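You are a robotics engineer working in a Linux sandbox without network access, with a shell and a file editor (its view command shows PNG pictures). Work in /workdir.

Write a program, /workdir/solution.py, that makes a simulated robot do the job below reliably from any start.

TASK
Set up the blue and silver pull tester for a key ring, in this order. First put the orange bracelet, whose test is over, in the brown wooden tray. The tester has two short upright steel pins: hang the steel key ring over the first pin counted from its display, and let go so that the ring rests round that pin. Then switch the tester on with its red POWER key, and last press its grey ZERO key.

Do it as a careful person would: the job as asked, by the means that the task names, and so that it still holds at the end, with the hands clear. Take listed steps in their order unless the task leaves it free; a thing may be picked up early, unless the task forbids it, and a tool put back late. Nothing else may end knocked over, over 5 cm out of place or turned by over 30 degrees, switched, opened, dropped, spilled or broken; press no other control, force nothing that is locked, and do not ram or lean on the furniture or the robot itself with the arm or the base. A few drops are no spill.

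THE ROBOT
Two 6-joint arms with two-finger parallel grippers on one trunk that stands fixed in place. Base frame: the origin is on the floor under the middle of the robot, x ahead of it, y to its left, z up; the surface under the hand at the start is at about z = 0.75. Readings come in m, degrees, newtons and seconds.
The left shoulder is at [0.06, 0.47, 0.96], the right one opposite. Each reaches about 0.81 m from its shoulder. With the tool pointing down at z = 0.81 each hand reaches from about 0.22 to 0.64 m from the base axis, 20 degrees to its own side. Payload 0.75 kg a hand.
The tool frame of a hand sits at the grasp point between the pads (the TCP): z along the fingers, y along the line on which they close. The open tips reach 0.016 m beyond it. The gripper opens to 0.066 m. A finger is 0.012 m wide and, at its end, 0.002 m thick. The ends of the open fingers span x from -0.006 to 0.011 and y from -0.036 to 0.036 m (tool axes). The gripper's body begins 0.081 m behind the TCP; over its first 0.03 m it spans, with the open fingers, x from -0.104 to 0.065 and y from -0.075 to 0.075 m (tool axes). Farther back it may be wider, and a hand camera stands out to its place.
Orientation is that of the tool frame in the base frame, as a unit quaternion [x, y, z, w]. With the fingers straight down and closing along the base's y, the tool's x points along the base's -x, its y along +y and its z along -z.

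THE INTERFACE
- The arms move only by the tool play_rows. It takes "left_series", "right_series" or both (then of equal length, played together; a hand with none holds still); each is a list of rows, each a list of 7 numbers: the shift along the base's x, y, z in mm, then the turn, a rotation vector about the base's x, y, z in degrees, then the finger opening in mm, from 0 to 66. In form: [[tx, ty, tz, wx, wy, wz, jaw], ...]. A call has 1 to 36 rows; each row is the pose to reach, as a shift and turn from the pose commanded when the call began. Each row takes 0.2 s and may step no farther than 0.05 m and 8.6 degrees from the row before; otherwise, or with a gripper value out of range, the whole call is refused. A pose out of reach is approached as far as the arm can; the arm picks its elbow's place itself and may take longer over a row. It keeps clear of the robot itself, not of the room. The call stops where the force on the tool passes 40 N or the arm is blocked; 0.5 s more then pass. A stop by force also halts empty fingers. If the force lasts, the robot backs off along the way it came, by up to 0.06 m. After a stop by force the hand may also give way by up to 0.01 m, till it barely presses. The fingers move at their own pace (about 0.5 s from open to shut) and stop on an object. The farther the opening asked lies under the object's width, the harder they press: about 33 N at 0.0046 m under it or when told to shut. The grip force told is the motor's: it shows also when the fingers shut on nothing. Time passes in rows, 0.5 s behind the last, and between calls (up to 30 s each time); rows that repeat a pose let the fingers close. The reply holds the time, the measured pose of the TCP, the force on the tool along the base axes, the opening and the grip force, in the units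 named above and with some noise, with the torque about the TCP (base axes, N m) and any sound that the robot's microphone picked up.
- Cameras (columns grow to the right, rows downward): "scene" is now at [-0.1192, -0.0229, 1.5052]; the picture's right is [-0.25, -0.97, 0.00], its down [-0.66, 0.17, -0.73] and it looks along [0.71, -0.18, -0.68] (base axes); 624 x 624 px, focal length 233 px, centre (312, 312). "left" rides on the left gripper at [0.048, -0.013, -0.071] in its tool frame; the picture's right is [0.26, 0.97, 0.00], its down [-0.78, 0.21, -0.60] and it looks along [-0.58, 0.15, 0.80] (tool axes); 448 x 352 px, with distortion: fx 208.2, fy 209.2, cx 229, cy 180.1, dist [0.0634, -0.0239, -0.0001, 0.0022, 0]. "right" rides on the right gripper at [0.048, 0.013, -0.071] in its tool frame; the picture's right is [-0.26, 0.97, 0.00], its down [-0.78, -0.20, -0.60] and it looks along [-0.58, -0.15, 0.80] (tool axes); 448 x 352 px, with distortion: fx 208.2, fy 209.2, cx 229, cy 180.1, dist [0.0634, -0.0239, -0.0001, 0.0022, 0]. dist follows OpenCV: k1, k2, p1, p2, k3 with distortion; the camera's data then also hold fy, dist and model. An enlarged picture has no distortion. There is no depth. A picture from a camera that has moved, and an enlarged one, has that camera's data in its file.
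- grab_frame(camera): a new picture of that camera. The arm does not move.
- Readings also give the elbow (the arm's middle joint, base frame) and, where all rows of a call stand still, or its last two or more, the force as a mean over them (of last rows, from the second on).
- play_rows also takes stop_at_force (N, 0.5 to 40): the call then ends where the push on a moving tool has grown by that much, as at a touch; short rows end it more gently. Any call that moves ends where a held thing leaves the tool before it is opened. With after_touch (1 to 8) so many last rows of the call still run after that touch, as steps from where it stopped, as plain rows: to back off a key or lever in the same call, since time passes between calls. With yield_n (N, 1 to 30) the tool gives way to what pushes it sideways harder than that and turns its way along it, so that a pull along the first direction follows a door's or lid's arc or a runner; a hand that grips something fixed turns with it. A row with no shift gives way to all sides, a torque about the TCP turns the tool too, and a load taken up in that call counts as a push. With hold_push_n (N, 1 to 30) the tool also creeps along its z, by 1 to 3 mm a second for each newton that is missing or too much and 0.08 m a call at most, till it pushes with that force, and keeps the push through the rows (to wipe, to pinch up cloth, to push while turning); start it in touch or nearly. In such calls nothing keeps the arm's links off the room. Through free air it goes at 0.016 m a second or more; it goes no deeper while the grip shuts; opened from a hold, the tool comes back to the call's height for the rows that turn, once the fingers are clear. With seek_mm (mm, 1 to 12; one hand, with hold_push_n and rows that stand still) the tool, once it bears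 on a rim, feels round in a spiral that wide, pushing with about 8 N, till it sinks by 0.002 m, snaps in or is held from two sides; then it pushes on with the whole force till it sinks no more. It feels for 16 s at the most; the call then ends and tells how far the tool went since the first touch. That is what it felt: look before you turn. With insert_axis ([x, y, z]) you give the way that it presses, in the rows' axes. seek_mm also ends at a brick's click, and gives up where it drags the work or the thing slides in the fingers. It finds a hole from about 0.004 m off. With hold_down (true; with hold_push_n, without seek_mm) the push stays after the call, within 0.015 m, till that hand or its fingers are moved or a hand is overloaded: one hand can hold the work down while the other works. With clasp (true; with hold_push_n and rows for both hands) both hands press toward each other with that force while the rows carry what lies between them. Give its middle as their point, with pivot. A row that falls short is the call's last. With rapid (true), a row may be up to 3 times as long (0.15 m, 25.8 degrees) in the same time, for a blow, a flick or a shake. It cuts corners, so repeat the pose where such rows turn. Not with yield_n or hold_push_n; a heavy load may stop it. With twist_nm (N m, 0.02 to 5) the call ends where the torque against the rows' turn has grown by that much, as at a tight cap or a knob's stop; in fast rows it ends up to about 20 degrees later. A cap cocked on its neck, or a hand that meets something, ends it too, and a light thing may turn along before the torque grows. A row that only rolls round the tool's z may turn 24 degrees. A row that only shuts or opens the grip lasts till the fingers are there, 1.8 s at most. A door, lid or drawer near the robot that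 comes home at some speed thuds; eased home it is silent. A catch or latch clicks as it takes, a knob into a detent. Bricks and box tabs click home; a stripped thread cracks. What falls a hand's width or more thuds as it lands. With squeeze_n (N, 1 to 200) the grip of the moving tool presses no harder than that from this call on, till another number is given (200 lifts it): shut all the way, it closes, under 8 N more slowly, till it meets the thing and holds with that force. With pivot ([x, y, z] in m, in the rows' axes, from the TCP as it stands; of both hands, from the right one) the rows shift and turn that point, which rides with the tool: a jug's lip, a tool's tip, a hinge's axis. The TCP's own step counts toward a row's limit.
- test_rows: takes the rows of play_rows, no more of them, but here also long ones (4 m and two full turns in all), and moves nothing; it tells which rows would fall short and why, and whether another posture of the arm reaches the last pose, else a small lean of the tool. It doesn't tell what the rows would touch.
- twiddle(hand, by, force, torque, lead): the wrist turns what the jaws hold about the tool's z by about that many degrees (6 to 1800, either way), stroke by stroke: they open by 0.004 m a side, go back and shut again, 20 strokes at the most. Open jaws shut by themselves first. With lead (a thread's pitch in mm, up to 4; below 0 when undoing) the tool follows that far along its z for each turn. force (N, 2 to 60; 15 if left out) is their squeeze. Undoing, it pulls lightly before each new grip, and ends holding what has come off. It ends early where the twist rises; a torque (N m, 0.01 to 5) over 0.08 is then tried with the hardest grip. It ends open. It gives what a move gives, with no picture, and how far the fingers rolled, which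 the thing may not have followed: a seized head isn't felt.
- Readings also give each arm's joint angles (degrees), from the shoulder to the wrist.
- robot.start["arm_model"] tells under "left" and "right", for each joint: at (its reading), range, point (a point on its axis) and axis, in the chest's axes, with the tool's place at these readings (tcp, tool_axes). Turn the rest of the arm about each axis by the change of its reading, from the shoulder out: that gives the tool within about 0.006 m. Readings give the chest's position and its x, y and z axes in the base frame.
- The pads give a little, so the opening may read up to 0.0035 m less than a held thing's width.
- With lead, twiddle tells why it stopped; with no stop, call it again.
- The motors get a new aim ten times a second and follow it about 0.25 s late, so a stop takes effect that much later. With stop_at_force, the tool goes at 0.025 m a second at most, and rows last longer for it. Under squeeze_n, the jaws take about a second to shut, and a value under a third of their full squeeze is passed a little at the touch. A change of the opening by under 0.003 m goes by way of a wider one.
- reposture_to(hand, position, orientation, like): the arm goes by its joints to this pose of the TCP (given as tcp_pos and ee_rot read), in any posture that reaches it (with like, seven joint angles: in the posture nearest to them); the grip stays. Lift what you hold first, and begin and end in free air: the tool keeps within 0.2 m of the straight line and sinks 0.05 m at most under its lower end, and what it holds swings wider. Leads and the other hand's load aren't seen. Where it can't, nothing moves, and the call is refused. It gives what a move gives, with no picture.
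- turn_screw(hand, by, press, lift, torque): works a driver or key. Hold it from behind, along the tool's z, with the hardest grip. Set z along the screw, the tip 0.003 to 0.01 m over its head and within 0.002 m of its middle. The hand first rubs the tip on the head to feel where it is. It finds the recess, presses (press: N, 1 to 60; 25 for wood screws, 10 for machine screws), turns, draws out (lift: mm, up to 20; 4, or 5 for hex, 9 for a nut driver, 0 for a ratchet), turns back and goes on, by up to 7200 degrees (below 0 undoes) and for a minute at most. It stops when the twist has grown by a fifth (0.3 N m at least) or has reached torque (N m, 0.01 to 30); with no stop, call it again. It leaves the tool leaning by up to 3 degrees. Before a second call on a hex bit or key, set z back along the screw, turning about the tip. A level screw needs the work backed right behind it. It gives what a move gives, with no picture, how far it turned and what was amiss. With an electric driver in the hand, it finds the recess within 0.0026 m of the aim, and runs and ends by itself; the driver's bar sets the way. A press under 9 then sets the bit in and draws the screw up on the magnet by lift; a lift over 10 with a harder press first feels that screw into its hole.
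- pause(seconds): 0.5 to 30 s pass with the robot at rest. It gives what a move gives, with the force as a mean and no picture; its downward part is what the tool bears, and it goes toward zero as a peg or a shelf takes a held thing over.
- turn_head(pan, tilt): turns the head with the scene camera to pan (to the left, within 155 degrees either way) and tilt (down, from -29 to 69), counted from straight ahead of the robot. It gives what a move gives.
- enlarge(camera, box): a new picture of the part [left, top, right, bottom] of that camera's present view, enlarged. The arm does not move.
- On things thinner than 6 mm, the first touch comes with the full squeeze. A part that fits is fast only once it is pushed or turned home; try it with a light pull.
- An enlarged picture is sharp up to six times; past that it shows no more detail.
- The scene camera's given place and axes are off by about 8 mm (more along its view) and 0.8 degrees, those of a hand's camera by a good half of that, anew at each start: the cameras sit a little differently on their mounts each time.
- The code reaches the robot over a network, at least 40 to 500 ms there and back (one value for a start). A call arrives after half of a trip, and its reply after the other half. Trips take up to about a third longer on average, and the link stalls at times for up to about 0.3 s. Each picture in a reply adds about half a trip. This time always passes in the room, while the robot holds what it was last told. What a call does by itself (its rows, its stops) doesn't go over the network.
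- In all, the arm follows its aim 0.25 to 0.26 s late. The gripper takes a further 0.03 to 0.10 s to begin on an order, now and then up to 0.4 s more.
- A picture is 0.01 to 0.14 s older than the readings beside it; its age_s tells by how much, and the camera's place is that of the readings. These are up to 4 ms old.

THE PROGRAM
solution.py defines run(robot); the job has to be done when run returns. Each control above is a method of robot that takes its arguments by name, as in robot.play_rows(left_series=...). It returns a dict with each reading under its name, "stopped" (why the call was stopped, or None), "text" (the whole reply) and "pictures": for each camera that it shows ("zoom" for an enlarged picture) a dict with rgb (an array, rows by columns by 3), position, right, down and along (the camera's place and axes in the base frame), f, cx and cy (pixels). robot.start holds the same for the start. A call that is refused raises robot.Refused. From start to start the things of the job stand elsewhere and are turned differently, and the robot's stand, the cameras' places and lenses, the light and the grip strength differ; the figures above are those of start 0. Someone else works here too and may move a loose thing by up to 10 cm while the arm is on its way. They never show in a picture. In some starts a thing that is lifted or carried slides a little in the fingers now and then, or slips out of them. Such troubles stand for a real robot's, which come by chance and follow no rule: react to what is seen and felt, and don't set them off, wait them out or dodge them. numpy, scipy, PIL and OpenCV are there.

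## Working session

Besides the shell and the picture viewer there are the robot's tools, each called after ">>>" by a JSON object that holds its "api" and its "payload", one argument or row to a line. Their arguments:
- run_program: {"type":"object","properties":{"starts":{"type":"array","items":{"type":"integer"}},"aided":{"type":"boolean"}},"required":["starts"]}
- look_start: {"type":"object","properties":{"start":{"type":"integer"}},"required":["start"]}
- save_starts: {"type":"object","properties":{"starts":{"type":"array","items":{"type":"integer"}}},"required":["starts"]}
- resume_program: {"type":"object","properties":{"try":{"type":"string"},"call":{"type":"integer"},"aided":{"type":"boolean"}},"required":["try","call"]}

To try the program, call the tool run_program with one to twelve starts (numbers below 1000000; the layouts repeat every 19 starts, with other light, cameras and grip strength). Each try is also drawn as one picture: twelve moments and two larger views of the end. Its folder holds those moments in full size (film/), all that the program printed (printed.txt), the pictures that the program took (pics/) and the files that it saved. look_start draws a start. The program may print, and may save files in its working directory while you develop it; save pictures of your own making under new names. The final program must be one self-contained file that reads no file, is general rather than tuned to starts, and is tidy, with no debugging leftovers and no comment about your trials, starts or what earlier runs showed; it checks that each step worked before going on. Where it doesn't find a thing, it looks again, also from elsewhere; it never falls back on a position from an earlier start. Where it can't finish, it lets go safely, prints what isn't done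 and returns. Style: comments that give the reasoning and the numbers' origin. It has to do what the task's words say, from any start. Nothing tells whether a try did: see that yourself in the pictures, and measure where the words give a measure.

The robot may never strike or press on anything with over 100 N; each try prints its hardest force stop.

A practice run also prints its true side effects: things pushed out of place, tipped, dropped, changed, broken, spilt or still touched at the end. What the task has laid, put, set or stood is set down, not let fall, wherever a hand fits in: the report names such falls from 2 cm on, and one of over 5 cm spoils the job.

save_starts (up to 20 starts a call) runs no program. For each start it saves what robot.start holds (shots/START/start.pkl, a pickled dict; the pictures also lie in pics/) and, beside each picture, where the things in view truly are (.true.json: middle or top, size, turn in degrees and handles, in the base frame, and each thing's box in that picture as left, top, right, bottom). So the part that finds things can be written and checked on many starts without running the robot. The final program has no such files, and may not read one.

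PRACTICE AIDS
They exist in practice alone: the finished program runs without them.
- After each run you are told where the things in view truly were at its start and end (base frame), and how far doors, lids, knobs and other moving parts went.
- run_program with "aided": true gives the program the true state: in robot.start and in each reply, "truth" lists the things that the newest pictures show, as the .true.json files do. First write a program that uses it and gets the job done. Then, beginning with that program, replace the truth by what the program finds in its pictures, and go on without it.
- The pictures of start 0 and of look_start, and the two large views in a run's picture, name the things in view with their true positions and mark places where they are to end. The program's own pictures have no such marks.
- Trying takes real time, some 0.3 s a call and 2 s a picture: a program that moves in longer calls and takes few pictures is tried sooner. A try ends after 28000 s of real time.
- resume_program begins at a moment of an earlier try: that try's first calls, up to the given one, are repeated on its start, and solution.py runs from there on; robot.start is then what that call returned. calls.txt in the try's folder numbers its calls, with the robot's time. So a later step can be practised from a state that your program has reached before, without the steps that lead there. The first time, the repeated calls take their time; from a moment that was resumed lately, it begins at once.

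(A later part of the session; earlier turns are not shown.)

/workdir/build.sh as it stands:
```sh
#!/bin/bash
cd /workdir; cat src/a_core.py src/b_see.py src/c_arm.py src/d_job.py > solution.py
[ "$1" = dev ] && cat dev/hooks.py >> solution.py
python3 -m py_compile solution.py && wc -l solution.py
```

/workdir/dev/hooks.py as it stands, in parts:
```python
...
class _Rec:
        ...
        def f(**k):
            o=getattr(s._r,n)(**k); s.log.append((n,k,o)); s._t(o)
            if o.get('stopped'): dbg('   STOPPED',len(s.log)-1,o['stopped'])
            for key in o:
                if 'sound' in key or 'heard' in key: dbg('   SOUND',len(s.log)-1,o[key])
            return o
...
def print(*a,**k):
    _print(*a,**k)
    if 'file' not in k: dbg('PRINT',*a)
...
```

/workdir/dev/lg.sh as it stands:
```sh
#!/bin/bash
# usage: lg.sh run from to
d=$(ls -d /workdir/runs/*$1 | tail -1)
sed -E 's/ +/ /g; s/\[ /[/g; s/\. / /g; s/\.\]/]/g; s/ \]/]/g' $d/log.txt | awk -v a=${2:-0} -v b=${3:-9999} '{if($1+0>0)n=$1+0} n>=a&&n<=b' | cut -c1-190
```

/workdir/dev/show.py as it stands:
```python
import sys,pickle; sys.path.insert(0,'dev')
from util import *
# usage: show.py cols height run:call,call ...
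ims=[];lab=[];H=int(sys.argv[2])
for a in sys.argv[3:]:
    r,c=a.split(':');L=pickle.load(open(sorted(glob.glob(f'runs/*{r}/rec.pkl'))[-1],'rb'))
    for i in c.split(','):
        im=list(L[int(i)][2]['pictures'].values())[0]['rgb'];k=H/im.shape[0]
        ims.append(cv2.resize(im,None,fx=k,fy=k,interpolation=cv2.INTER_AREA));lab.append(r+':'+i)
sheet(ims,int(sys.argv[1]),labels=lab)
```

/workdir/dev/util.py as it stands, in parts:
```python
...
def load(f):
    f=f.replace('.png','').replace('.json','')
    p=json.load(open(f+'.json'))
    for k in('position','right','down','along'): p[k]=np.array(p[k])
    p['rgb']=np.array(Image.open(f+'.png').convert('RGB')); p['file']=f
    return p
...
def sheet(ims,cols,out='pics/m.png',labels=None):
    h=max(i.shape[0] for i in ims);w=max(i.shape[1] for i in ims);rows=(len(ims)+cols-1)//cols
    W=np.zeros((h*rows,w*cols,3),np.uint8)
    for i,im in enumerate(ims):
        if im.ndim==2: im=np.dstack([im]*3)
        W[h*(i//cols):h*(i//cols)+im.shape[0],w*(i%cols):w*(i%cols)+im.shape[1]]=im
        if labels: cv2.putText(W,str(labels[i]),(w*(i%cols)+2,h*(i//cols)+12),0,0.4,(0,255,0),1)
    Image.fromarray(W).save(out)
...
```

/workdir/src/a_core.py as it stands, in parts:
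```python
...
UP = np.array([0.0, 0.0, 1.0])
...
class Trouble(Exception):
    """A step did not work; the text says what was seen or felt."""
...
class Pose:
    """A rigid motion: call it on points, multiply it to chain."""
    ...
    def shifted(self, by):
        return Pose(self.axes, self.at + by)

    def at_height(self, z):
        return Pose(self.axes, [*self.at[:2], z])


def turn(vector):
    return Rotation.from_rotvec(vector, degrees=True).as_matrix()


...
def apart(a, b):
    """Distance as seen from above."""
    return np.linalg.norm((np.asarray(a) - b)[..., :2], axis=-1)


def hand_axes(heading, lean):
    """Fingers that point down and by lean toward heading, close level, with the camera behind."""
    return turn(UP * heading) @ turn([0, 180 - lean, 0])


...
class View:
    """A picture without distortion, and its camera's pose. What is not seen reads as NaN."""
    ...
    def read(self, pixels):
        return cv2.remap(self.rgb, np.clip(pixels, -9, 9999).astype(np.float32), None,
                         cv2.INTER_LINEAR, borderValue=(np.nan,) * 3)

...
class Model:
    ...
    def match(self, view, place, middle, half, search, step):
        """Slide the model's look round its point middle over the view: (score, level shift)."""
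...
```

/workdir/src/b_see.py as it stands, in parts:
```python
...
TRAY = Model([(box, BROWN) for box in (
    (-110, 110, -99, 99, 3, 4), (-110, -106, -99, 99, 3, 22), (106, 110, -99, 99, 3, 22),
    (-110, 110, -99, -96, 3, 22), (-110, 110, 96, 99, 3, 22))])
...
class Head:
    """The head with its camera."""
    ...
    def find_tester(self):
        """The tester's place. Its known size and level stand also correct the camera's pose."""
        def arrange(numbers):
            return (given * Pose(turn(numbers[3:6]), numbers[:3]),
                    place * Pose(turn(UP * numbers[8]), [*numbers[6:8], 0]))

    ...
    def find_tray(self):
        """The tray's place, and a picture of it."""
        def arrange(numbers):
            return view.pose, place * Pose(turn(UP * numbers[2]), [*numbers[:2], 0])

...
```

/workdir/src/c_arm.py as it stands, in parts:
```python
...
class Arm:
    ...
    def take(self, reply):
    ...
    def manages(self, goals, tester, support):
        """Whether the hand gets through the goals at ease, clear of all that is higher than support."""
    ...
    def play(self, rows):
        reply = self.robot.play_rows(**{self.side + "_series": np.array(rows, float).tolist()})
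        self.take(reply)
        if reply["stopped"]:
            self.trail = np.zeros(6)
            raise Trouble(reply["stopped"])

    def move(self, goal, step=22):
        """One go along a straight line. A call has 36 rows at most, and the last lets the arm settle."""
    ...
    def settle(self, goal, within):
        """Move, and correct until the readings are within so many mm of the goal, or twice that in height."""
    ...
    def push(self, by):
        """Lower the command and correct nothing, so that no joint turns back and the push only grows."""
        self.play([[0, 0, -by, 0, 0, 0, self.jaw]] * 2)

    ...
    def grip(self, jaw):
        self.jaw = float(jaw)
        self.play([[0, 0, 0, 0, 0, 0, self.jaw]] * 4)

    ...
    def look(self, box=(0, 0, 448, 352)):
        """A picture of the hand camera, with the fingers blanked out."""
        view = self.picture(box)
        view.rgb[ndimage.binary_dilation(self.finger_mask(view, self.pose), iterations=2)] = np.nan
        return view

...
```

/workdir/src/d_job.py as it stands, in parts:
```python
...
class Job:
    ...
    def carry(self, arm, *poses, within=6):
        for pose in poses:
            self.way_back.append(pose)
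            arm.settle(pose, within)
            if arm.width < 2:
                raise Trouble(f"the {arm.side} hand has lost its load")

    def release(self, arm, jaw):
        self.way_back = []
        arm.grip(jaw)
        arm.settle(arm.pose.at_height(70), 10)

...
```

```bash
cd /workdir && dev/lg.sh 011_start3 8 75; echo; grep -h "fit\|find_tray\|STOPPED" runs/011_start5/log.txt | head -24 | cut -c1-110
```

```text
8 fit [-2.1 -1.9 0.1] 0.50
8 find_tray [710.4 -283.1 0] err [-0.1 -0.5 -4]
8 find bracelet 0.08 [581.5 -412 4] err [266.2 -226.6] rel [-128.9 -128.9]
8 bracelet_in_tray False
10 fit [-2.1 -1.9 0.1] 0.51
10 find_tray [710.4 -283.1 0] err [-0.1 -0.6 -4]
11 find bracelet 0.81 [313.3 -186.7 0] err [-1.9 -1.2] rel [-136.7 -186.7]
12 find bracelet 0.88 [313.3 -185.3 0] err [-1.9 0.2] rel [0 1.4]
13 move r [290 -200 130] err [1.3 -9.6 -0.7] [-0.3 0.3 -0] Fz 0.8 w 50.0 q [50 15 104 -2 73 -9] 
14 find_mount True [47 8 -91.1]
15 move r [433.9 -50.3 160] err [0.4 3.7 -9.1] [-0.3 0.2 0.2] Fz -2.9 w 66.0 q [47 40 57 4 74 -24] 
16 fit [-2.6 -2.3 4.1 -0.1 1.2 -0.7] 0.94
16 locate True [-0.1 -0.3 -0.2 0.7 1.2 0.7] [-0.1 0.4 0.2] [-0 0 -0]
17 manages True 85 [281 -175.7 3.2]
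18 move r [277.8 -212.9 120] err [2.4 10.9 9.1] [1 0.3 -0.1] Fz -5.8 w 48.0 q [32 -3 140 65 34 -107] 
19 move r [277.8 -212.9 47.6] err [-3.6 -1.3 1.1] [-0.1 0 -0.2] Fz 7.1 w 48.0 q [31 12 146 94 30 -143] 
20 move r [277.8 -212.9 47.6] err [1.4 0.4 0.2] [-0.1 0.3 -0.1] Fz 6.3 w 48.0 q [31 12 144 93 30 -142] obj [30 -33.7 -38.8] tilt 0
21 find bracelet 0.81 [321.8 -164 0] err [6.6 21.4] rel [8.5 21.2]
22 move r [289.5 -154.5 33] err [0.4 -2.1 -1.9] [-0.2 -0.2 0.2] Fz 6.6 w 48.0 q [39 20 136 100 27 -141] obj [-26.5 -27.8 -22.1] tilt 0
23 move r [289.5 -154.5 26.1] err [0.3 -0.2 1] [0.1 0.2 0] Fz 7.2 w 48.0 q [39 21 136 102 27 -143] obj [-28.5 -27.9 -18.1] tilt 0
24 move r [289.5 -154.5 22.1] err [1.7 -0.3 -1.5] [-0.1 -0 -0.3] Fz 7.0 w 48.0 q [40 22 135 104 27 -145] obj [-28.3 -26.7 -11.6] tilt 0
25 move r [289.5 -154.5 15.6] err [-2 -0.1 0.2] [0.2 -0.3 0] Fz 5.8 w 48.0 q [40 23 136 108 27 -149] obj [-28.2 -30.4 -6.8] tilt 0
26 move r [289.5 -154.5 10.8] err [0.2 2 0.9] [0.1 -0 0.5] Fz 8.8 w 48.0 q [40 25 135 107 28 -149] obj [-30.8 -28.1 -2.7] tilt 0
27 move r [289.5 -154.5 8.3] err [-1 -0 1.5] [0.2 0.3 -0.1] Fz 7.0 w 47.9 q [40 25 135 108 28 -150] obj [-28.6 -29.2 -0.8] tilt 0
28 move r [289.5 -154.5 7.2] err [0.5 0.9 2.8] [0.4 -0.3 -0.1] Fz 17.6 w 48.4 q [40 25 135 109 28 -151] obj [-29.3 -28.1 -1] tilt 0
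28 touch_down 6.8 [290.1 -153.6 10]
 STOPPED 29 stopped in row 1 (right hand): the force on the tool passed its limit at 40 N (the readings are from after the stop); the commanded pose is now the measured one
PRINT Trouble: stopped in row 1 (right hand): the force on the tool passed its limit at 40 N (the readings are from after the stop); the commanded pose is now the measured one
30 move r [292 -152.7 120] err [-4.1 1.8 -3.4] [-0.5 0.7 0.9] Fz -10.5 w 8.5 q [40 5 133 66 29 -103] obj [-13.2 -34.3 3.4] tilt 3
31 move r [299.8 -559.8 300.1] err [-2.6 -5.5 1.9] [-0.5 -0.1 0.5] Fz -8.5 w 8.4 q [-21 -19 108 -1 89 -23] obj [41.9 -10.5 5] tilt 36
35 fit [-2.1 -1.9 0.2] 0.52
35 find_tray [710.4 -283.1 0] err [-0.1 -0.5 -4]
35 find bracelet 0.08 [581.4 -412 4] err [283.3 196.4] rel [-128.9 -128.9]
35 bracelet_in_tray False
37 fit [-2.1 -1.9 0.1] 0.52
37 find_tray [710.4 -283.1 0] err [-0.1 -0.5 -4]
38 find bracelet 0.42 [600 486.7 0] err [301.8 1095.1] rel [150 486.7]
39 find bracelet 0.37 [597.2 489.5 0] err [299 1098] rel [-2.8 2.8]
40 move r [290 -200 130] err [0.6 -9 -0.1] [-0.4 -0.2 -0.2] Fz -0.3 w 8.4 q [50 15 104 -3 72 -10] obj [2.4 34 3.1] tilt 48
41 find bracelet 0.32 [363.7 -234 0] err [44.3 -6.6] rel [73.7 -34]
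42 move r [290 -60 130] err [-0.6 -0.2 -5] [-0.3 0.1 0.3] Fz -1.7 w 8.4 q [61 38 68 -1 86 0] obj [1 33.4 2] tilt 48
43 find bracelet 0.35 [359.4 -84.1 0] err [41.4 -6.7] rel [69.4 -24.1]
44 move r [290 60 130] err [-10.4 -21.9 10.3] [3.8 -1.9 -0.3] Fz -3.5 w 8.3 q [66 60 21 0 105 6] obj [-0.3 33.2 1.7] tilt 43
45 find bracelet 0.35 [359.4 20.3 0] err [51.6 -0.2] rel [69.4 -39.7]
46 move r [290 -340 130] err [-3.2 -2.2 -0.8] [-0.4 0.8 0.2] Fz -2.3 w 8.1 q [34 1 125 -6 66 -24] obj [1.5 36 1.8] tilt 48
47 find bracelet 0.39 [352.3 -366.9 0] err [35.7 -4.5] rel [62.3 -26.9]
48 move r [290 -480 130] err [1.3 3.2 0.6] [0.5 0 -0] Fz -1.6 w 7.8 q [8 -8 134 -11 61 -48] obj [3.8 37.1 0.4] tilt 46
49 find bracelet 0.44 [359.4 -497 0] err [38.5 2.4] rel [69.4 -17]
PRINT Trouble: the bracelet is not seen
50 move r [299.8 -559.8 300.1] err [-0.1 4.4 1.7] [-0.5 -0.1 0] Fz -8.5 w 7.6 q [-19 -19 108 -1 89 -20] obj [42.3 -8.2 1.2] tilt 33
54 fit [-3.9 -0 0.1] 0.50
54 find_tray [708.6 -281.3 0] err [-1.9 1.3 -4]
54 find bracelet 0.07 [579.7 -410.2 4] err [280.5 188.3] rel [-128.9 -128.9]
54 bracelet_in_tray False
56 fit [-3.9 -0 0.1] 0.50
56 find_tray [708.6 -281.3 0] err [-1.9 1.3 -4]
57 find bracelet 0.28 [596.7 493.3 0] err [297.5 1091.8] rel [146.7 493.3]
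58 find bracelet 0.35 [595.3 491.9 0] err [296.1 1090.4] rel [-1.4 -1.4]
59 move r [290 -200 130] err [1.9 -7.7 -4.7] [-0.5 0.3 -0.5] Fz -1.0 w 7.6 q [50 16 104 -3 72 -10] obj [2.7 34.5 -0.3] tilt 46
60 find bracelet 0.43 [355.2 -232.6 0] err [34.8 -5.2] rel [65.2 -32.6]
61 move r [290 -60 130] err [-1.1 -1 -4.8] [-0.6 -0 -0.1] Fz -1.3 w 7.4 q [61 38 68 -1 86 0] obj [3.6 34 -1.2] tilt 46
62 find bracelet 0.41 [352.3 -88.3 0] err [35.3 -7.9] rel [62.3 -28.3]
63 move r [290 60 130] err [-8.5 -21.4 9.5] [3.5 -1.9 0.4] Fz 2.4 w 7.4 q [66 64 15 0 108 5] obj [1.8 32.6 -1.5] tilt 41
64 find bracelet 0.44 [355.2 17.5 0] err [46.4 -3] rel [65.2 -42.5]
65 move r [290 -340 130] err [-3.6 -1.7 -0.6] [0.1 0.5 0] Fz -2.7 w 7.0 q [34 0 125 -6 65 -24] obj [2.4 34.9 -1.4] tilt 44
66 find bracelet 0.40 [346.7 -371.2 0] err [32 -8.7] rel [56.7 -31.2]
67 move r [290 -480 130] err [-0.1 2.3 2.8] [0.5 0.1 0.1] Fz -2.4 w 7.0 q [7 -9 134 -11 61 -48] obj [4.3 36.7 0.2] tilt 44
68 find bracelet 0.38 [352.3 -509.8 0] err [33.4 -9.3] rel [62.3 -29.8]
PRINT Trouble: the bracelet is not seen
69 move r [299.8 -559.8 300.1] err [1.8 7.4 -3.4] [-0.3 0.6 -0.2] Fz -8.5 w 6.9 q [-18 -18 109 -1 89 -19] obj [18.7 38.8 -0.7] tilt 32
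73 fit [-0.9 2.8 0.2] 0.50
73 find_tray [711.6 -284.7 0] err [1.2 -2.1 -4]
73 find bracelet 0.08 [582.7 -413.6 4] err [282.6 181.8] rel [-128.9 -128.9]
73 bracelet_in_tray False
75 fit [-0.9 2.8 0.2] 0.50
75 find_tray [711.6 -284.7 0] err [1.1 -2.2 -4]

6 fit [  0.6  -5.1 -15.1  -0.3  -0.2   0.2   1.2   6.2  -0.2] 0.85
8 fit [ 0.3  4.1 -0.2] 0.64
8 find_tray [ 725.3 -295.9    0. ] err [ 0.2 -0.8 -4. ]
10 fit [ 0.4  4.1 -0.2] 0.65
10 find_tray [ 725.4 -295.9    0. ] err [ 0.3 -0.8 -4. ]
16 fit [10.2 17.  -0.  -1.9 -0.3  1.3] 0.94
41 fit [ 7.  -0.  -0.2] 0.15
61 fit [ 0.3  4.1 -0.2] 0.63
61 find_tray [ 725.3 -295.9    0. ] err [ 0.2 -0.8 -4. ]
63 fit [ 0.4  4.1 -0.2] 0.64
63 find_tray [ 725.4 -295.9    0. ] err [ 0.3 -0.8 -4. ]
87 fit [ 7.  -0.  -0.2] 0.15
109 fit [-2.8  1.9 -0.2] 0.69
109 find_tray [ 722.2 -298.1    0. ] err [-2.9 -3.1 -4. ]
111 fit [-2.8  1.9 -0.2] 0.71
111 find_tray [ 722.2 -298.1    0. ] err [-2.9 -3.1 -4. ]
138 fit [0. 0. 0.] 0.00
165 fit [-2.7  0.6 -0.1] 0.64
165 find_tray [ 728.6 -293.1    0. ] err [ 3.5  1.9 -4. ]
167 fit [-2.7  0.6 -0.1] 0.61
167 find_tray [ 728.6 -293.2    0. ] err [ 3.5  1.9 -4. ]
194 fit [0. 0. 0.] 0.00
   STOPPED 209 stopped in row 1 (right hand): the force on the tool passed its limit at 43 N (the readings are
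215 fit [ 0.4  4.2 -0.2] 0.68
```

```bash
cd /workdir && for s in 17 5 7; do echo == $s; dev/lg.sh 011_start$s 14 42 | grep -v "^1[3589] move" | cut -c1-150; done; python3 dev/show.py 3 400 011_start3:14,16,21 011_start5:41,138 011_start17:21
```

```text
== 17
14 find_mount True [51.3 16.5 -90.1]
16 fit [-8.4 -38 4.9 3.4 -0.9 1.5] 0.91
16 locate True [0.3 -0.1 -0.3 2 -2.5 -1.6] [-1.3 -2.6 -0.2] [0.1 -0 0.1]
17 manages True 85 [322.5 -69.1 3.2]
20 move r [319.2 -106.2 47.6] err [-0.7 -0 -0.3] [0.1 0 -0.2] Fz 4.5 w 47.9 q [43 23 123 84 28 -118] obj [29.7 -34.3 -38.4] tilt 0
21 find bracelet 0.89 [356.2 -72.9 0] err [0.8 6.8] rel [1.4 5.7]
22 move r [323.9 -63.4 33] err [-1 -0.8 -0.9] [-0.2 0.2 0.2] Fz 5.7 w 47.9 q [47 29 115 81 26 -112] obj [-12.9 -33.7 -23.1] tilt 0
23 move r [323.9 -63.4 27.1] err [0.4 0.5 -0.1] [0 -0.1 -0.2] Fz 7.4 w 47.9 q [47 30 115 84 25 -115] obj [-13.8 -32.6 -18] tilt 0
24 move r [323.9 -63.4 22] err [0.4 1.3 2] [0.3 -0.5 0.4] Fz 6.5 w 47.9 q [47 31 115 86 26 -117] obj [-14.7 -32.6 -15] tilt 0
25 move r [323.9 -63.4 19] err [-0.3 -0.9 -1.6] [-0.4 -0.1 0.3] Fz 6.7 w 47.9 q [47 31 115 86 25 -117] obj [-12.7 -33 -8.4] tilt 0
26 move r [323.9 -63.4 12.4] err [-0.1 0.7 1.2] [0.3 0.4 -0.2] Fz 7.9 w 47.9 q [47 32 115 89 26 -120] obj [-14.4 -32.9 -4.6] tilt 0
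27 move r [323.9 -63.4 9.4] err [0.8 -1 -0.1] [-0.2 0 -0.3] Fz 8.0 w 47.9 q [47 33 115 90 25 -121] obj [-12.4 -32 -0.3] tilt 0
28 move r [323.9 -63.4 6.9] err [0.1 0.4 1.5] [-0.1 -0.1 -0.1] Fz 8.2 w 47.9 q [47 33 115 90 25 -121] obj [-13.8 -32.9 0.6] tilt 0
29 push 2.1 [323.8 -62.4 6.9] Fz 9.6 obj [-14.7 -32.9 2.1] tilt 0
30 move r [323.9 -63.4 4.9] err [1.1 0.9 1.6] [0.5 0.2 -0.4] Fz 8.2 w 48.5 q [47 33 115 92 26 -123] obj [-14.4 -31.9 2.5] tilt 0
31 push 2.0 [325.1 -62.5 6.7] Fz 13.0 obj [-14.3 -31.8 2.3] tilt 0
31 touch_down 3.5 [325.1 -62.5 6.7]
32 grip (0,) w 8.7 [318.6 -60.6 6.7] Fz 14.3 obj [-4.4 -32.4 3.3] tilt 3
33 move r [323.9 -63.4 45.2] err [3.2 -5 -9.3] [-1 0.5 -0.4] Fz -8.9 w 7.7 q [46 28 115 77 26 -107] obj [-3.4 -33.8 4.1] tilt 1
34 move r [323.9 -63.4 45.2] err [1.2 0.3 0.9] [-0.1 -0.2 0.1] Fz -10.7 w 7.7 q [47 27 115 77 26 -107] obj [-2.6 -33.7 2.9] tilt 1
35 move r [341 -359.8 45.2] err [0.8 6.2 8.2] [1.6 -0.1 -0.6] Fz 4.6 w 7.5 q [-5 16 137 59 52 -140] obj [-2 -26.5 2.5] tilt 2
36 move r [341 -359.8 45.2] err [-0 -0.7 -1.1] [0.1 -0.2 0.2] Fz 5.6 w 7.5 q [-5 17 137 58 50 -141] obj [-2.4 -26.3 2.9] tilt 1
37 move r [341 -359.8 45.2] err [0 0.2 0.5] [0.1 0.3 -0] Fz -10.5 w 7.7 q [-5 17 137 57 51 -140] obj [-2.5 -26.2 3.3] tilt 1
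38 move r [540.9 -282 51.2] err [1.6 -3 -6.9] [-0.9 0.4 0] Fz 5.0 w 7.5 q [10 33 104 61 34 -98] obj [-8.8 -32.5 2.7] tilt 1
39 move r [540.9 -282 51.2] err [-2.1 -0.5 -4] [-0.2 0.5 0.3] Fz -8.7 w 7.7 q [10 32 104 62 34 -99] obj [-8.9 -31.9 2.8] tilt 1
41 fit [0 0 0] 0.00
PRINT Trouble: the tray is not seen
42 move r [540.9 -282 51.2] err [2.6 1.1 1.3] [0.2 -0.2 -0.5] Fz -8.7 w 7.7 q [10 32 104 63 34 -99] obj [-8.5 -32.6 2.5] tilt 1
== 5
14 find_mount True [44.1 6.2 -88.6]
16 fit [10.2 17 -0 -1.9 -0.3 1.3] 0.94
16 locate True [-0.7 -0 -0.1 -1.4 1.3 -1.7] [7.7 -2.8 0.2] [-0 0.1 0.1]
17 manages False 85 [231 -65.2 3.2]
18 manages False 100 [229.7 -73.9 3.2]
18 manages False 70 [234.6 -57.2 3.2]
19 manages False 115 [230.6 -82.7 3.2]
19 manages False 55 [240.1 -50.4 3.2]
20 manages True 130 [233.8 -90.9 3.2]
21 move r [257.7 -119.4 120] err [-4.3 6.2 7.1] [0.2 1.6 -0.2] Fz -6.1 w 47.9 q [43 17 112 50 59 -114] 
22 move r [257.7 -119.4 47.6] err [-1.5 -2.4 2.6] [0.3 -0.1 0.4] Fz 6.6 w 47.9 q [43 26 116 56 51 -127] 
23 move r [257.7 -119.4 47.6] err [1.1 -0.3 -1] [0.2 -0.1 0] Fz 6.7 w 47.9 q [43 27 115 56 50 -127] obj [32.2 -33.2 -37.6] tilt 0
24 find bracelet 0.84 [264.8 -62 0] err [1 11.7] rel [1.4 12.8]
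25 move r [235.2 -78.1 33] err [0.5 0 -1.4] [0 -0.2 -0] Fz 6.1 w 47.9 q [50 31 112 60 46 -125] obj [-14.6 -24.4 -22.6] tilt 0
26 move r [235.2 -78.1 26.6] err [0.6 1.1 0.3] [-0.1 0.2 -0.3] Fz 5.7 w 47.9 q [50 32 112 60 46 -125] obj [-15.4 -23.6 -17.8] tilt 0
27 move r [235.2 -78.1 21.8] err [-1.4 -1.7 -0.3] [-0.3 0.2 -0.1] Fz 5.9 w 47.9 q [50 32 112 61 46 -126] obj [-14.7 -26.8 -12.5] tilt 0
28 move r [235.2 -78.1 16.5] err [1.2 1 0.6] [0 -0.2 0.2] Fz 6.6 w 47.9 q [50 33 111 61 46 -127] obj [-14.9 -23.2 -8.1] tilt 0
29 move r [235.2 -78.1 12.1] err [-0.3 -0.8 0.7] [-0.1 -0.1 -0] Fz 6.5 w 47.9 q [50 33 112 62 45 -128] obj [-14.6 -25.5 -3.8] tilt 0
30 move r [235.2 -78.1 9] err [0.4 0.8 0.8] [0.2 -0.1 0.1] Fz 7.1 w 47.9 q [50 34 112 63 45 -129] obj [-15.2 -23.9 -0.8] tilt 0
31 move r [235.2 -78.1 7.1] err [-0.3 -0.5 0.1] [0.1 -0.1 -0.1] Fz 7.9 w 47.9 q [50 34 112 63 45 -129] obj [-14.7 -25.3 1.7] tilt 0
32 move r [235.2 -78.1 5.3] err [0.5 0.3 1.8] [0.3 0.1 0.3] Fz 13.1 w 46.7 q [49 35 111 63 45 -129] obj [-14.9 -24.1 1.9] tilt 0
32 touch_down 3.9 [235.7 -77.8 7.1]
33 grip (0,) w 7.8 [235.6 -76 7.2] Fz 9.1 obj [-2 -26.1 4.8] tilt 5
34 move r [235.2 -78.1 45.2] err [-2.1 -1.2 -7.7] [-0.5 0.2 0.1] Fz -10.8 w 7.5 q [50 30 112 59 47 -123] obj [-1 -26.5 4.5] tilt 4
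35 move r [343.5 -367 45.2] err [7 5.1 6.9] [0 -0.8 0.1] Fz 0.5 w 6.8 q [-4 15 138 62 46 -141] obj [-0.6 -33.6 5.9] tilt 6
36 move r [343.5 -367 45.2] err [-1.8 1.1 0] [-0 0.1 -0.3] Fz 6.5 w 6.6 q [-5 15 139 62 46 -142] obj [-1 -33.3 5.7] tilt 5
37 move r [343.5 -367 45.2] err [0.2 -0.5 0.9] [0.1 0.1 0.3] Fz 4.6 w 6.8 q [-6 16 138 61 47 -142] obj [-0.8 -33.2 4.8] tilt 5
38 move r [548 -293.5 51.2] err [1.3 -3 -5.7] [-0.7 0.3 -0.2] Fz 5.7 w 6.6 q [10 32 105 67 29 -100] obj [3.2 -33.6 5.5] tilt 5
39 move r [548 -293.5 51.2] err [-0.9 -0.2 -4.8] [-0.1 0.9 0.1] Fz -9.6 w 6.6 q [10 32 105 67 30 -100] obj [2.6 -33.8 4.6] tilt 5
41 fit [7 -0 -0.2] 0.15
PRINT Trouble: the tray is not seen
42 move r [548 -293.5 51.2] err [-0.1 -0.2 -0.5] [0.1 0 -0.3] Fz -8.7 w 6.6 q [10 31 106 68 30 -101] obj [3.4 -33.9 5.3] tilt 5
== 7
14 find_mount True [47.3 10.3 -85.7]
16 fit [-4.3 -4.6 0.7 -0.5 -4.2 1.5] 0.91
16 locate True [1.2 -0 0 -3.5 -2.1 -0] [-11.1 0.6 -0.2] [-0 -0.2 -0]
17 manages True 85 [299 -24.8 2.8]
20 move r [296.2 -57.2 50.8] err [-1.4 -0.1 0] [-0.1 0.3 0.5] Fz 4.5 w 48.0 q [50 25 113 61 25 -84] 
21 find bracelet 0.85 [331.4 -30.5 0] err [-0.8 4.2] rel [0 2.8]
22 move r [299 -22 33] err [-0.7 -2.7 -0.3] [-0.1 -0.1 -0.1] Fz 7.0 w 48.0 q [53 31 107 58 23 -80] obj [-6.9 -34.7 -23.7] tilt 0
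23 move r [299 -22 27.7] err [0.8 0.1 -0.4] [-0.2 0.1 0] Fz 7.0 w 48.0 q [53 32 106 59 23 -80] obj [-10 -33.3 -18.3] tilt 0
24 move r [299 -22 22.3] err [1.1 0.9 0.8] [0.4 -0.3 -0.2] Fz 3.8 w 48.0 q [53 33 106 63 22 -84] obj [-10.4 -33.3 -14.1] tilt 0
25 move r [299 -22 18.1] err [-1.5 -0.6 -0.3] [-0.2 0.2 0.3] Fz 5.5 w 48.0 q [53 33 106 62 22 -84] obj [-9.4 -35.5 -8.8] tilt 0
26 move r [299 -22 12.8] err [0.9 0.4 -0.6] [-0 0 -0.3] Fz 6.4 w 48.0 q [53 34 106 64 21 -86] obj [-10.1 -33.3 -3.2] tilt 0
27 move r [299 -22 8.4] err [0.5 -0.2 0.9] [0.3 -0.1 0] Fz 4.5 w 48.0 q [53 35 106 67 21 -89] obj [-9.6 -33.7 -0.3] tilt 0
28 move r [299 -22 6.7] err [1.3 -0 0.3] [-0.2 0 -0.4] Fz 6.7 w 48.0 q [53 35 106 65 21 -87] obj [-9.7 -32.9 2] tilt 0
29 move r [299 -22 5] err [0.4 0.5 1.6] [0.3 -0.3 0.1] Fz 6.3 w 47.9 q [53 35 106 68 21 -90] obj [-10.1 -33.8 2.4] tilt 0
30 push 2.0 [299.5 -21.5 6.6] Fz 9.2 obj [-10.2 -33.8 2.4] tilt 0
31 push 2.0 [299.6 -21.3 6.6] Fz 12.7 obj [-10.3 -33.7 2.4] tilt 0
31 touch_down 3.8 [299.6 -21.3 6.6]
32 grip (0,) w 5.8 [297.1 -20.1 6.1] Fz 14.0 obj [-8.1 -28.9 4.9] tilt 5
33 move r [299 -22 44.8] err [-0.3 -2.4 -7.2] [-1 0.5 0] Fz -9.5 w 5.8 q [53 31 106 53 24 -74] obj [-7.2 -28.1 6.4] tilt 7
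34 move r [338.7 -355.8 44.8] err [0.5 5.3 8.2] [1.7 0.4 -0.2] Fz 2.5 w 5.7 q [-2 14 134 57 49 -132] obj [-9.2 -23.2 7] tilt 5
35 move r [338.7 -355.8 44.8] err [0.5 -0.2 1.3] [0.1 -0.3 0] Fz 5.2 w 5.7 q [-2 15 134 56 47 -133] obj [-9.3 -22.3 6.9] tilt 7
36 move r [338.7 -355.8 44.8] err [-0.4 -0.1 -0.8] [-0.3 0.1 0.2] Fz 3.2 w 5.3 q [-2 15 134 56 47 -133] obj [-7.7 -23.1 7] tilt 6
37 move r [479.5 -294 50.8] err [2.7 -1 -4.6] [-0.9 -0 -0.1] Fz 4.6 w 5.6 q [10 26 113 59 31 -95] obj [-10.6 -28.1 7.8] tilt 8
39 fit [0 3.9 -0.4] 0.17
PRINT Trouble: the tray is not seen
40 move r [479.5 -294 50.8] err [0.5 1.3 -0.7] [-0 0.3 0.1] Fz -9.7 w 5.4 q [10 25 113 60 32 -95] obj [-11.4 -28.1 7.8] tilt 6
41 move r [338.7 -355.8 44.8] err [-0.5 1.4 6.8] [1 0.1 -0.2] Fz -9.7 w 5.1 q [-2 14 134 57 48 -133] obj [-7.1 -23.2 4.4] tilt 1
42 move r [338.7 -355.8 44.8] err [0.1 -1.7 -0.4] [0.1 -0.2 -0.2] Fz 6.0 w 5.0 q [-2 15 134 57 47 -134] obj [-5.8 -23.6 3.6] tilt 2
```

View /workdir/pics/m.png

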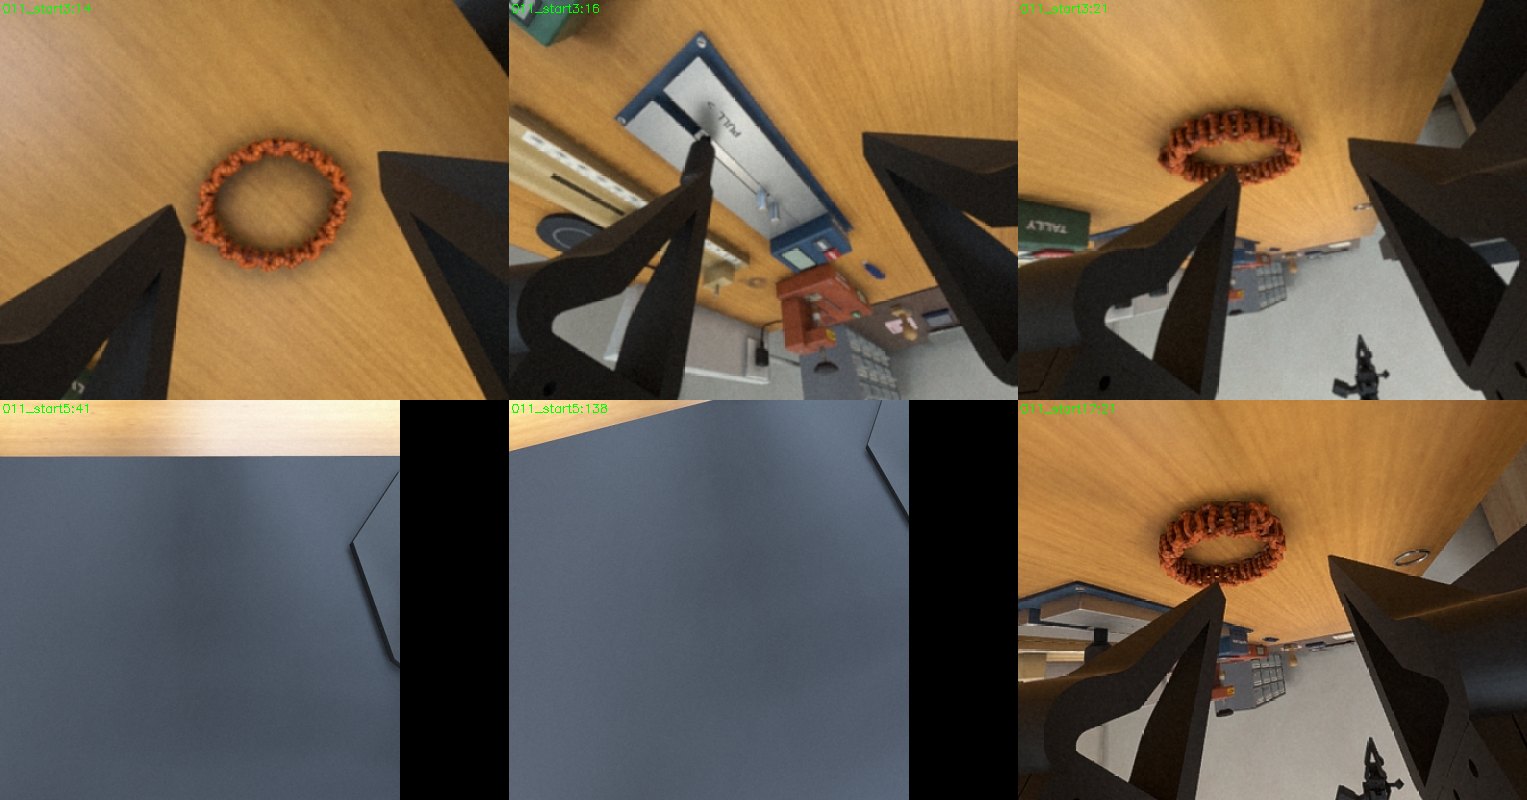

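```bash
cd /workdir && cat > dev/t19.py <<'E'
import pickle,sys,glob
sys.path.insert(0,'dev')
from util import sheet
for f in('a_core','b_see','c_arm'): exec(open(f'src/{f}.py').read())
np.set_printoptions(suppress=True,precision=1,linewidth=200)
ims=[]
for r,j in (('011_start5',40),('011_start17',40),('011_start7',38)):
    L=pickle.load(open(f'runs/{r}/rec.pkl','rb'))
    class Rb:
        start=L[0][2];i=2
        def nx(**k): Rb.i+=1;return L[Rb.i][2]
        turn_head=grab_frame=enlarge=nx
    h=Head(Rb);h.turn(0,52);T=h.find_tester();tray,_=h.find_tray()
    for jj in(7,j):
        v=View(L[jj][2]['pictures']['zoom']);v.pose=v.pose*h.mount
        print(r,jj,TRAY.match(v,tray,UP*10,135,60,3),TRAY.match(v,tray.shifted([40,30,0]),UP*10,135,60,3))
    ims.append(L[j][2]['pictures']['zoom']['rgb'][100:450,200:])
sheet(ims,3)
E
python3 dev/t19.py; dev/lg.sh 011_start5 42 58;  dev/lg.sh 011_start5 200 212
```

```text
011_start5 7 (np.float32(0.6008099), array([-3,  3,  0])) (np.float32(0.59915024), array([-42, -30,   0]))
011_start5 40 (np.float32(0.3092937), array([ -3, -60,   0])) (np.float32(0.22181301), array([-42, -27,   0]))
011_start17 7 (np.float32(0.61517066), array([-3,  0,  0])) (np.float32(0.6151204), array([-42, -30,   0]))
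011_start17 40 (np.float32(0.28352264), array([0, 6, 0])) (np.float32(0.2718305), array([-42, -24,   0]))
011_start7 7 (np.float32(0.58121765), array([-3,  0,  0])) (np.float32(0.5883075), array([-42, -30,   0]))
011_start7 38 (np.float32(0.26723778), array([-36, -60,   0])) (np.float32(0.25352475), array([-39, -24,   0]))
42 move r [548 -293.5 51.2] err [-0.1 -0.2 -0.5] [0.1 0 -0.3] Fz -8.7 w 6.6 q [10 31 106 68 30 -101] obj [3.4 -33.9 5.3] tilt 5
43 move r [343.5 -367 45.2] err [0.3 3.2 10.2] [1.3 -0.4 -0.2] Fz -12.9 w 6.6 q [-6 14 139 62 48 -142] obj [-0.8 -33.2 4.6] tilt 6
44 move r [343.5 -367 45.2] err [-0 -0.4 -0.1] [-0.2 -0.2 0.4] Fz 7.8 w 6.6 q [-5 16 139 62 46 -142] obj [-0.7 -33.5 4.9] tilt 5
45 move r [235.2 -78.1 45.2] err [-5 -5.7 -2.1] [-0.3 0.4 -0.2] Fz 4.7 w 6.6 q [49 28 114 59 47 -123] obj [-0.4 -25.4 2.9] tilt 5
46 move r [230.1 -83.8 38.1] err [-0.5 -0.6 -0.6] [-0.1 0.1 0.2] Fz 6.5 w 6.8 q [49 29 114 60 47 -124] obj [-1.2 -25.5 2.5] tilt 4
47 move r [230.1 -83.8 32.5] err [2.5 1.5 2] [0.4 -0.6 -0.2] Fz 5.4 w 6.6 q [49 29 114 61 46 -125] obj [0.7 -25.4 2.5] tilt 5
48 move r [230.1 -83.8 29.5] err [-2.5 -1.6 0.3] [0.2 0.1 0.1] Fz 3.5 w 6.5 q [50 30 114 61 46 -126] obj [-1.1 -25.5 2.2] tilt 5
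49 move r [230.1 -83.8 24.8] err [1.6 -0 -0.9] [-0.4 0.2 -0.1] Fz 5.8 w 6.5 q [49 31 113 61 46 -125] obj [-0.9 -25.8 2.1] tilt 4
50 move r [230.1 -83.8 18.9] err [-0.2 -2.5 0] [-0.1 -0.2 0.1] Fz 5.6 w 6.5 q [49 32 114 62 45 -127] obj [-0.2 -25.9 2.1] tilt 4
51 move r [230.1 -83.8 13.9] err [0.4 1.8 -0.4] [0.2 0.4 -0.2] Fz 7.6 w 6.5 q [49 33 113 63 45 -128] obj [-1.4 -25.4 1.5] tilt 5
52 move r [230.1 -83.8 9.4] err [-0 0.5 0.3] [0.4 -0.2 0.2] Fz 9.1 w 6.5 q [49 33 113 64 45 -130] obj [-0.7 -25.1 2.3] tilt 5
53 move r [230.1 -83.8 7.1] err [-0 0.8 2.3] [-0.1 0 -0.3] Fz 12.8 w 6.5 q [50 33 113 63 45 -128] obj [-1 -24.9 2.6] tilt 4
54 push 2.5 [230.1 -82.5 8.5] Fz 17.9 obj [-0.7 -25.3 2.5] tilt 3
54 touch_down 5.3 [230.1 -82.5 8.5]
55 grip (22.6,) w 20.6 [229.4 -82.7 7.2] Fz 16.3 obj [-1.8 -26.7 1.8] tilt 0
56 move r [229.4 -82.7 120] err [-0.3 0.9 -4.1] [-0.7 0.2 -0.5] Fz -9.9 w 22.6 q [50 18 111 51 54 -110] 
57 move r [299.8 -559.9 300.1] err [6 0.2 6.8] [-1.2 0.5 1] Fz -7.0 w 22.6 q [-18 -19 107 0 91 -18] 
200 move r [211.9 -73.4 31] err [-1.4 -2.2 -0.3] [-0.3 0.2 -0.1] Fz 4.8 w 6.0 q [52 34 106 52 55 -126] obj [-3.9 -23.3 0.3] tilt 3
201 move r [211.9 -73.4 25.7] err [1 1.2 0.2] [0.1 0 0] Fz 5.9 w 6.0 q [52 35 105 52 55 -127] obj [-3.9 -24.1 0] tilt 3
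202 move r [211.9 -73.4 21] err [-3 -2.8 -1] [0.1 0.1 0] Fz 4.5 w 6.0 q [52 35 107 53 54 -129] obj [-4.4 -23.3 0] tilt 3
203 move r [211.9 -73.4 15] err [1.1 1.5 1.6] [0.3 -0.2 -0.2] Fz 6.9 w 6.0 q [52 36 106 53 53 -129] obj [-3.7 -23.9 0.4] tilt 3
204 move r [211.9 -73.4 11.6] err [1.1 1.2 0.4] [-0 -0 -0.2] Fz 6.6 w 6.0 q [52 37 105 53 53 -129] obj [-4.3 -23.3 -0] tilt 3
205 move r [211.9 -73.4 8.5] err [1 0.7 2.4] [0.6 -0.4 0.3] Fz 5.6 w 6.0 q [52 37 106 54 53 -130] obj [-3.1 -23.1 1.1] tilt 2
206 push 3.1 [212.7 -72.5 10.6] Fz 11.8 obj [-3.3 -23.1 1.4] tilt 2
207 push 3.0 [212.4 -72.7 8.9] Fz 14.9 obj [-3.5 -23.5 2.1] tilt 1
208 move r [211.9 -73.4 6.6] err [0.5 1.9 0.7] [0.3 0.2 0.1] Fz 16.5 w 6.5 q [52 38 105 54 53 -130] obj [-3.8 -23.3 2.7] tilt 3
208 touch_down 4.1 [212.4 -71.5 7.3]
 STOPPED 209 stopped in row 1 (right hand): the force on the tool passed its limit at 43 N (the readings are from after the stop); the commanded pose is now the measured one
210 move r [210.4 -74.4 120] err [1.8 0.6 -4] [-0.4 0.2 0] Fz -9.0 w 23.0 q [52 24 103 46 65 -115] 
211 move r [299.8 -559.9 300.1] err [2.7 0.7 6.1] [-1.2 1.1 1.1] Fz -6.9 w 23.0 q [-18 -19 108 0 91 -18] 
```

View /workdir/pics/m.png

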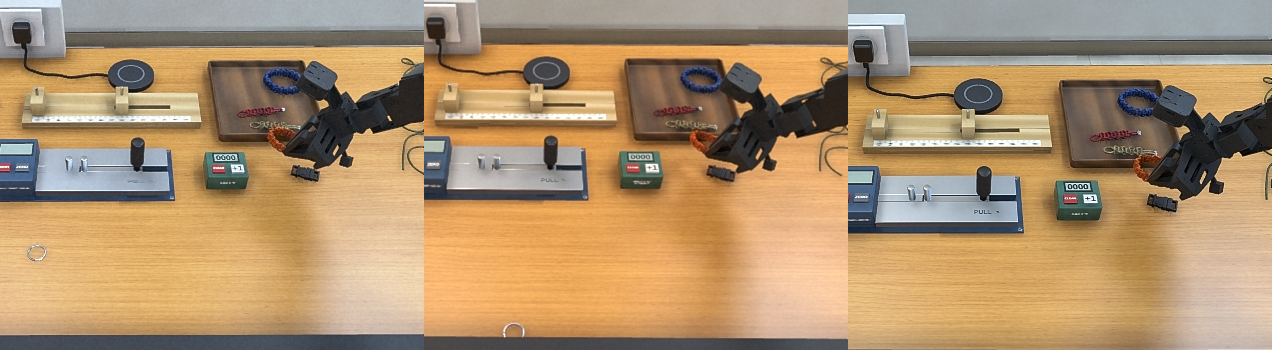

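```bash
cd /workdir && cat > dev/ed.py <<'E'
class F:
    def __init__(s,n): s.n='/workdir/src/'+n+'.py' if '/' not in n else n; s.s=open(s.n).read()
    def rep(s,a,b):
        assert s.s.count(a)==1,(s.s.count(a),a); s.s=s.s.replace(a,b)
    def between(s,a,b,new):
        i=s.s.index(a);j=s.s.index(b,i) if b else len(s.s); s.s=s.s[:i]+new+s.s[j:]
    def __enter__(s): return s
    def __exit__(s,e,*a):
        if not e: open(s.n,'w').write(s.s)
E
sed -i 's/print(r,jj,TRAY.match.*/c=max(np.array([[85,75,10],[-85,75,10],[85,-75,10],[-85,-75,10]]),key=lambda c:tray(c).sum());print(r,jj,*[TRAY.match(v,tray.shifted(d),c,60,30,2) for d in([0,0,0],[20,10,0],[70,0,0],[-70,0,0],[0,70,0],[0,-70,0],[-60,-60,0])])/' dev/t19.py && python3 dev/t19.py | sed 's/np.float32//g; s/array//g'
PYTHONPATH=dev python3 - <<'E'
from ed import F
with F('c_arm') as f:
    f.between('    def play(','    def move(','''    def play(self, rows):
        series = [np.r_[np.zeros(6), self.jaw]]
        for row in rows:
            # A row may step 50 mm and 8.6 degrees; a longer one is split.
            step = row - series[-1]
            count = int(max(np.linalg.norm(step[:3]) / 49, np.linalg.norm(step[3:6]) / 8.4)) + 1
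            series += list(np.linspace(series[-1], row, count + 1)[1:])
        reply = self.robot.play_rows(**{self.side + "_series": np.array(series[1:]).tolist()})
        self.take(reply)
        if reply["stopped"]:
            self.trail = np.zeros(6)
            raise Trouble(reply["stopped"])

''')
    f.s=f.s.replace('plan[:35]','plan[:30]').replace('len(plan) <= 35','len(plan) <= 30')
    f.rep('(-200, -60, 60, -340, -480)','(-200, -70, -340, -480)')
    f.rep('''                break
        return height
''','''                break
        # Fingers that slide on a surface under load can set off the 40 N stop. The arm gives about
        # 2 N for each mm, so this takes the load off, while friction keeps the hand where it is.
        self.push(-max(self.upward_force, 0) / 2)
        self.trail = np.zeros(6)
        return height
''')
with F('b_see') as f:
    f.rep('''        return arrange(numbers)[1], view
''','''        return arrange(numbers)[1], view

    def tray_stays(self, tray):
        """Whether the tray's far left corner, which the right hand does not hide, is where it was."""
        corners = [np.array([x, y, 10]) for x in (-85, 85) for y in (-75, 75)]
        corner = max(corners, key=lambda one: tray(one).sum())
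        score, shift = TRAY.match(self.look(tray.at, 200), tray, corner, 60, 30, 2)
        return score > 0.4 and np.linalg.norm(shift) < 14
''')
with F('d_job') as f:
    f.rep("if apart(self.head.find_tray()[0].at, tray.at) > 12:","if not self.head.tray_stays(tray):")
    f.between("            # Backing off along the fingers","        else:\n            raise Trouble(f\"the {thing.name} is out","""            # With little lean the camera looks down steeply, so an error in height matters little.
            hover = Pose(hand_axes(heading, 10), grasp.at + turn(UP * heading) @ [-20, 0, 35 + thing.radius])
            above = grasp.at_height(centre[2] + thing.heights[-1] * 1.4 + 12)
            if arm.manages([hover.at_height(120), hover, above, grasp, grasp.at_height(height), gate.at_height(height)],
                           self.tester, centre[2]):
                break
""")
    f.rep("arm.settle(grasp.at_height(centre[2] + thing.heights[-1] * 1.4 + 12), 4)","arm.settle(grasp.at_height(above.at[2]), 4)")
    f.between("        arm.grip(0)\n        if not thing","        self.carry(arm, grasp","""        self.way_back = [grasp]
        arm.grip(0)
        if not thing.widths[0] < arm.width < thing.widths[1]:
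            self.release(arm, 48)
            raise Trouble(f"the fingers missed the {thing.name}")
""")
E
./build.sh dev
```

```text
011_start5 7 ((0.80368316), ([-2,  2,  0])) ((0.80368316), ([-22,  -8,   0])) ((0.20015992), ([-30,   0,   0])) ((0.52210855), ([16,  8,  0])) ((0.5938588), ([ -2, -30,   0])) ((0.56001264), ([ -4, -30,   0])) ((0.29777476), ([ 30, -30,   0]))
011_start5 40 ((0.81403506), ([-2,  2,  0])) ((0.81403506), ([-22,  -8,   0])) ((0.17333484), ([-30,   2,   0])) ((0.5357713), ([16,  8,  0])) ((0.60655934), ([ -2, -30,   0])) ((0.5668017), ([ -4, -30,   0])) ((0.31478435), ([ 30, -30,   0]))
011_start17 7 ((0.81809866), ([-2,  2,  0])) ((0.81772405), ([-22,  -8,   0])) ((0.18287149), ([-30,   0,   0])) ((0.53044486), ([16,  6,  0])) ((0.6049795), ([ -2, -30,   0])) ((0.5687691), ([ -4, -30,   0])) ((0.3160098), ([ 30, -30,   0]))
011_start17 40 ((0.8201867), ([-2,  2,  0])) ((0.8197535), ([-22,  -8,   0])) ((0.15774879), ([-30,   0,   0])) ((0.54127014), ([16,  6,  0])) ((0.60837436), ([ -2, -30,   0])) ((0.5693968), ([ -4, -30,   0])) ((0.32189763), ([ 30, -30,   0]))
011_start7 7 ((0.79891926), ([0, 2, 0])) ((0.7959457), ([-22,  -8,   0])) ((0.28656796), ([-30,   0,   0])) ((0.51428264), ([16,  8,  0])) ((0.59175456), ([  0, -30,   0])) ((0.55051255), ([ -2, -30,   0])) ((0.27331415), ([ 30, -30,   0]))
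011_start7 38 ((0.81320775), ([0, 2, 0])) ((0.8108067), ([-22,  -8,   0])) ((0.26951256), ([-30,   0,   0])) ((0.532757), ([16,  8,  0])) ((0.601977), ([  0, -30,   0])) ((0.55232555), ([ -2, -30,   0])) ((0.29586157), ([ 30, -30,   0]))
1034 solution.py
```

```bash
cd /workdir && sed -i 's/return score > 0.4 and np.linalg.norm(shift) < 14/return score > 0.55 and np.linalg.norm(shift) < 14      # the corner scores 0.8/' src/b_see.py && ./build.sh dev
```

```text
1034 solution.py
```

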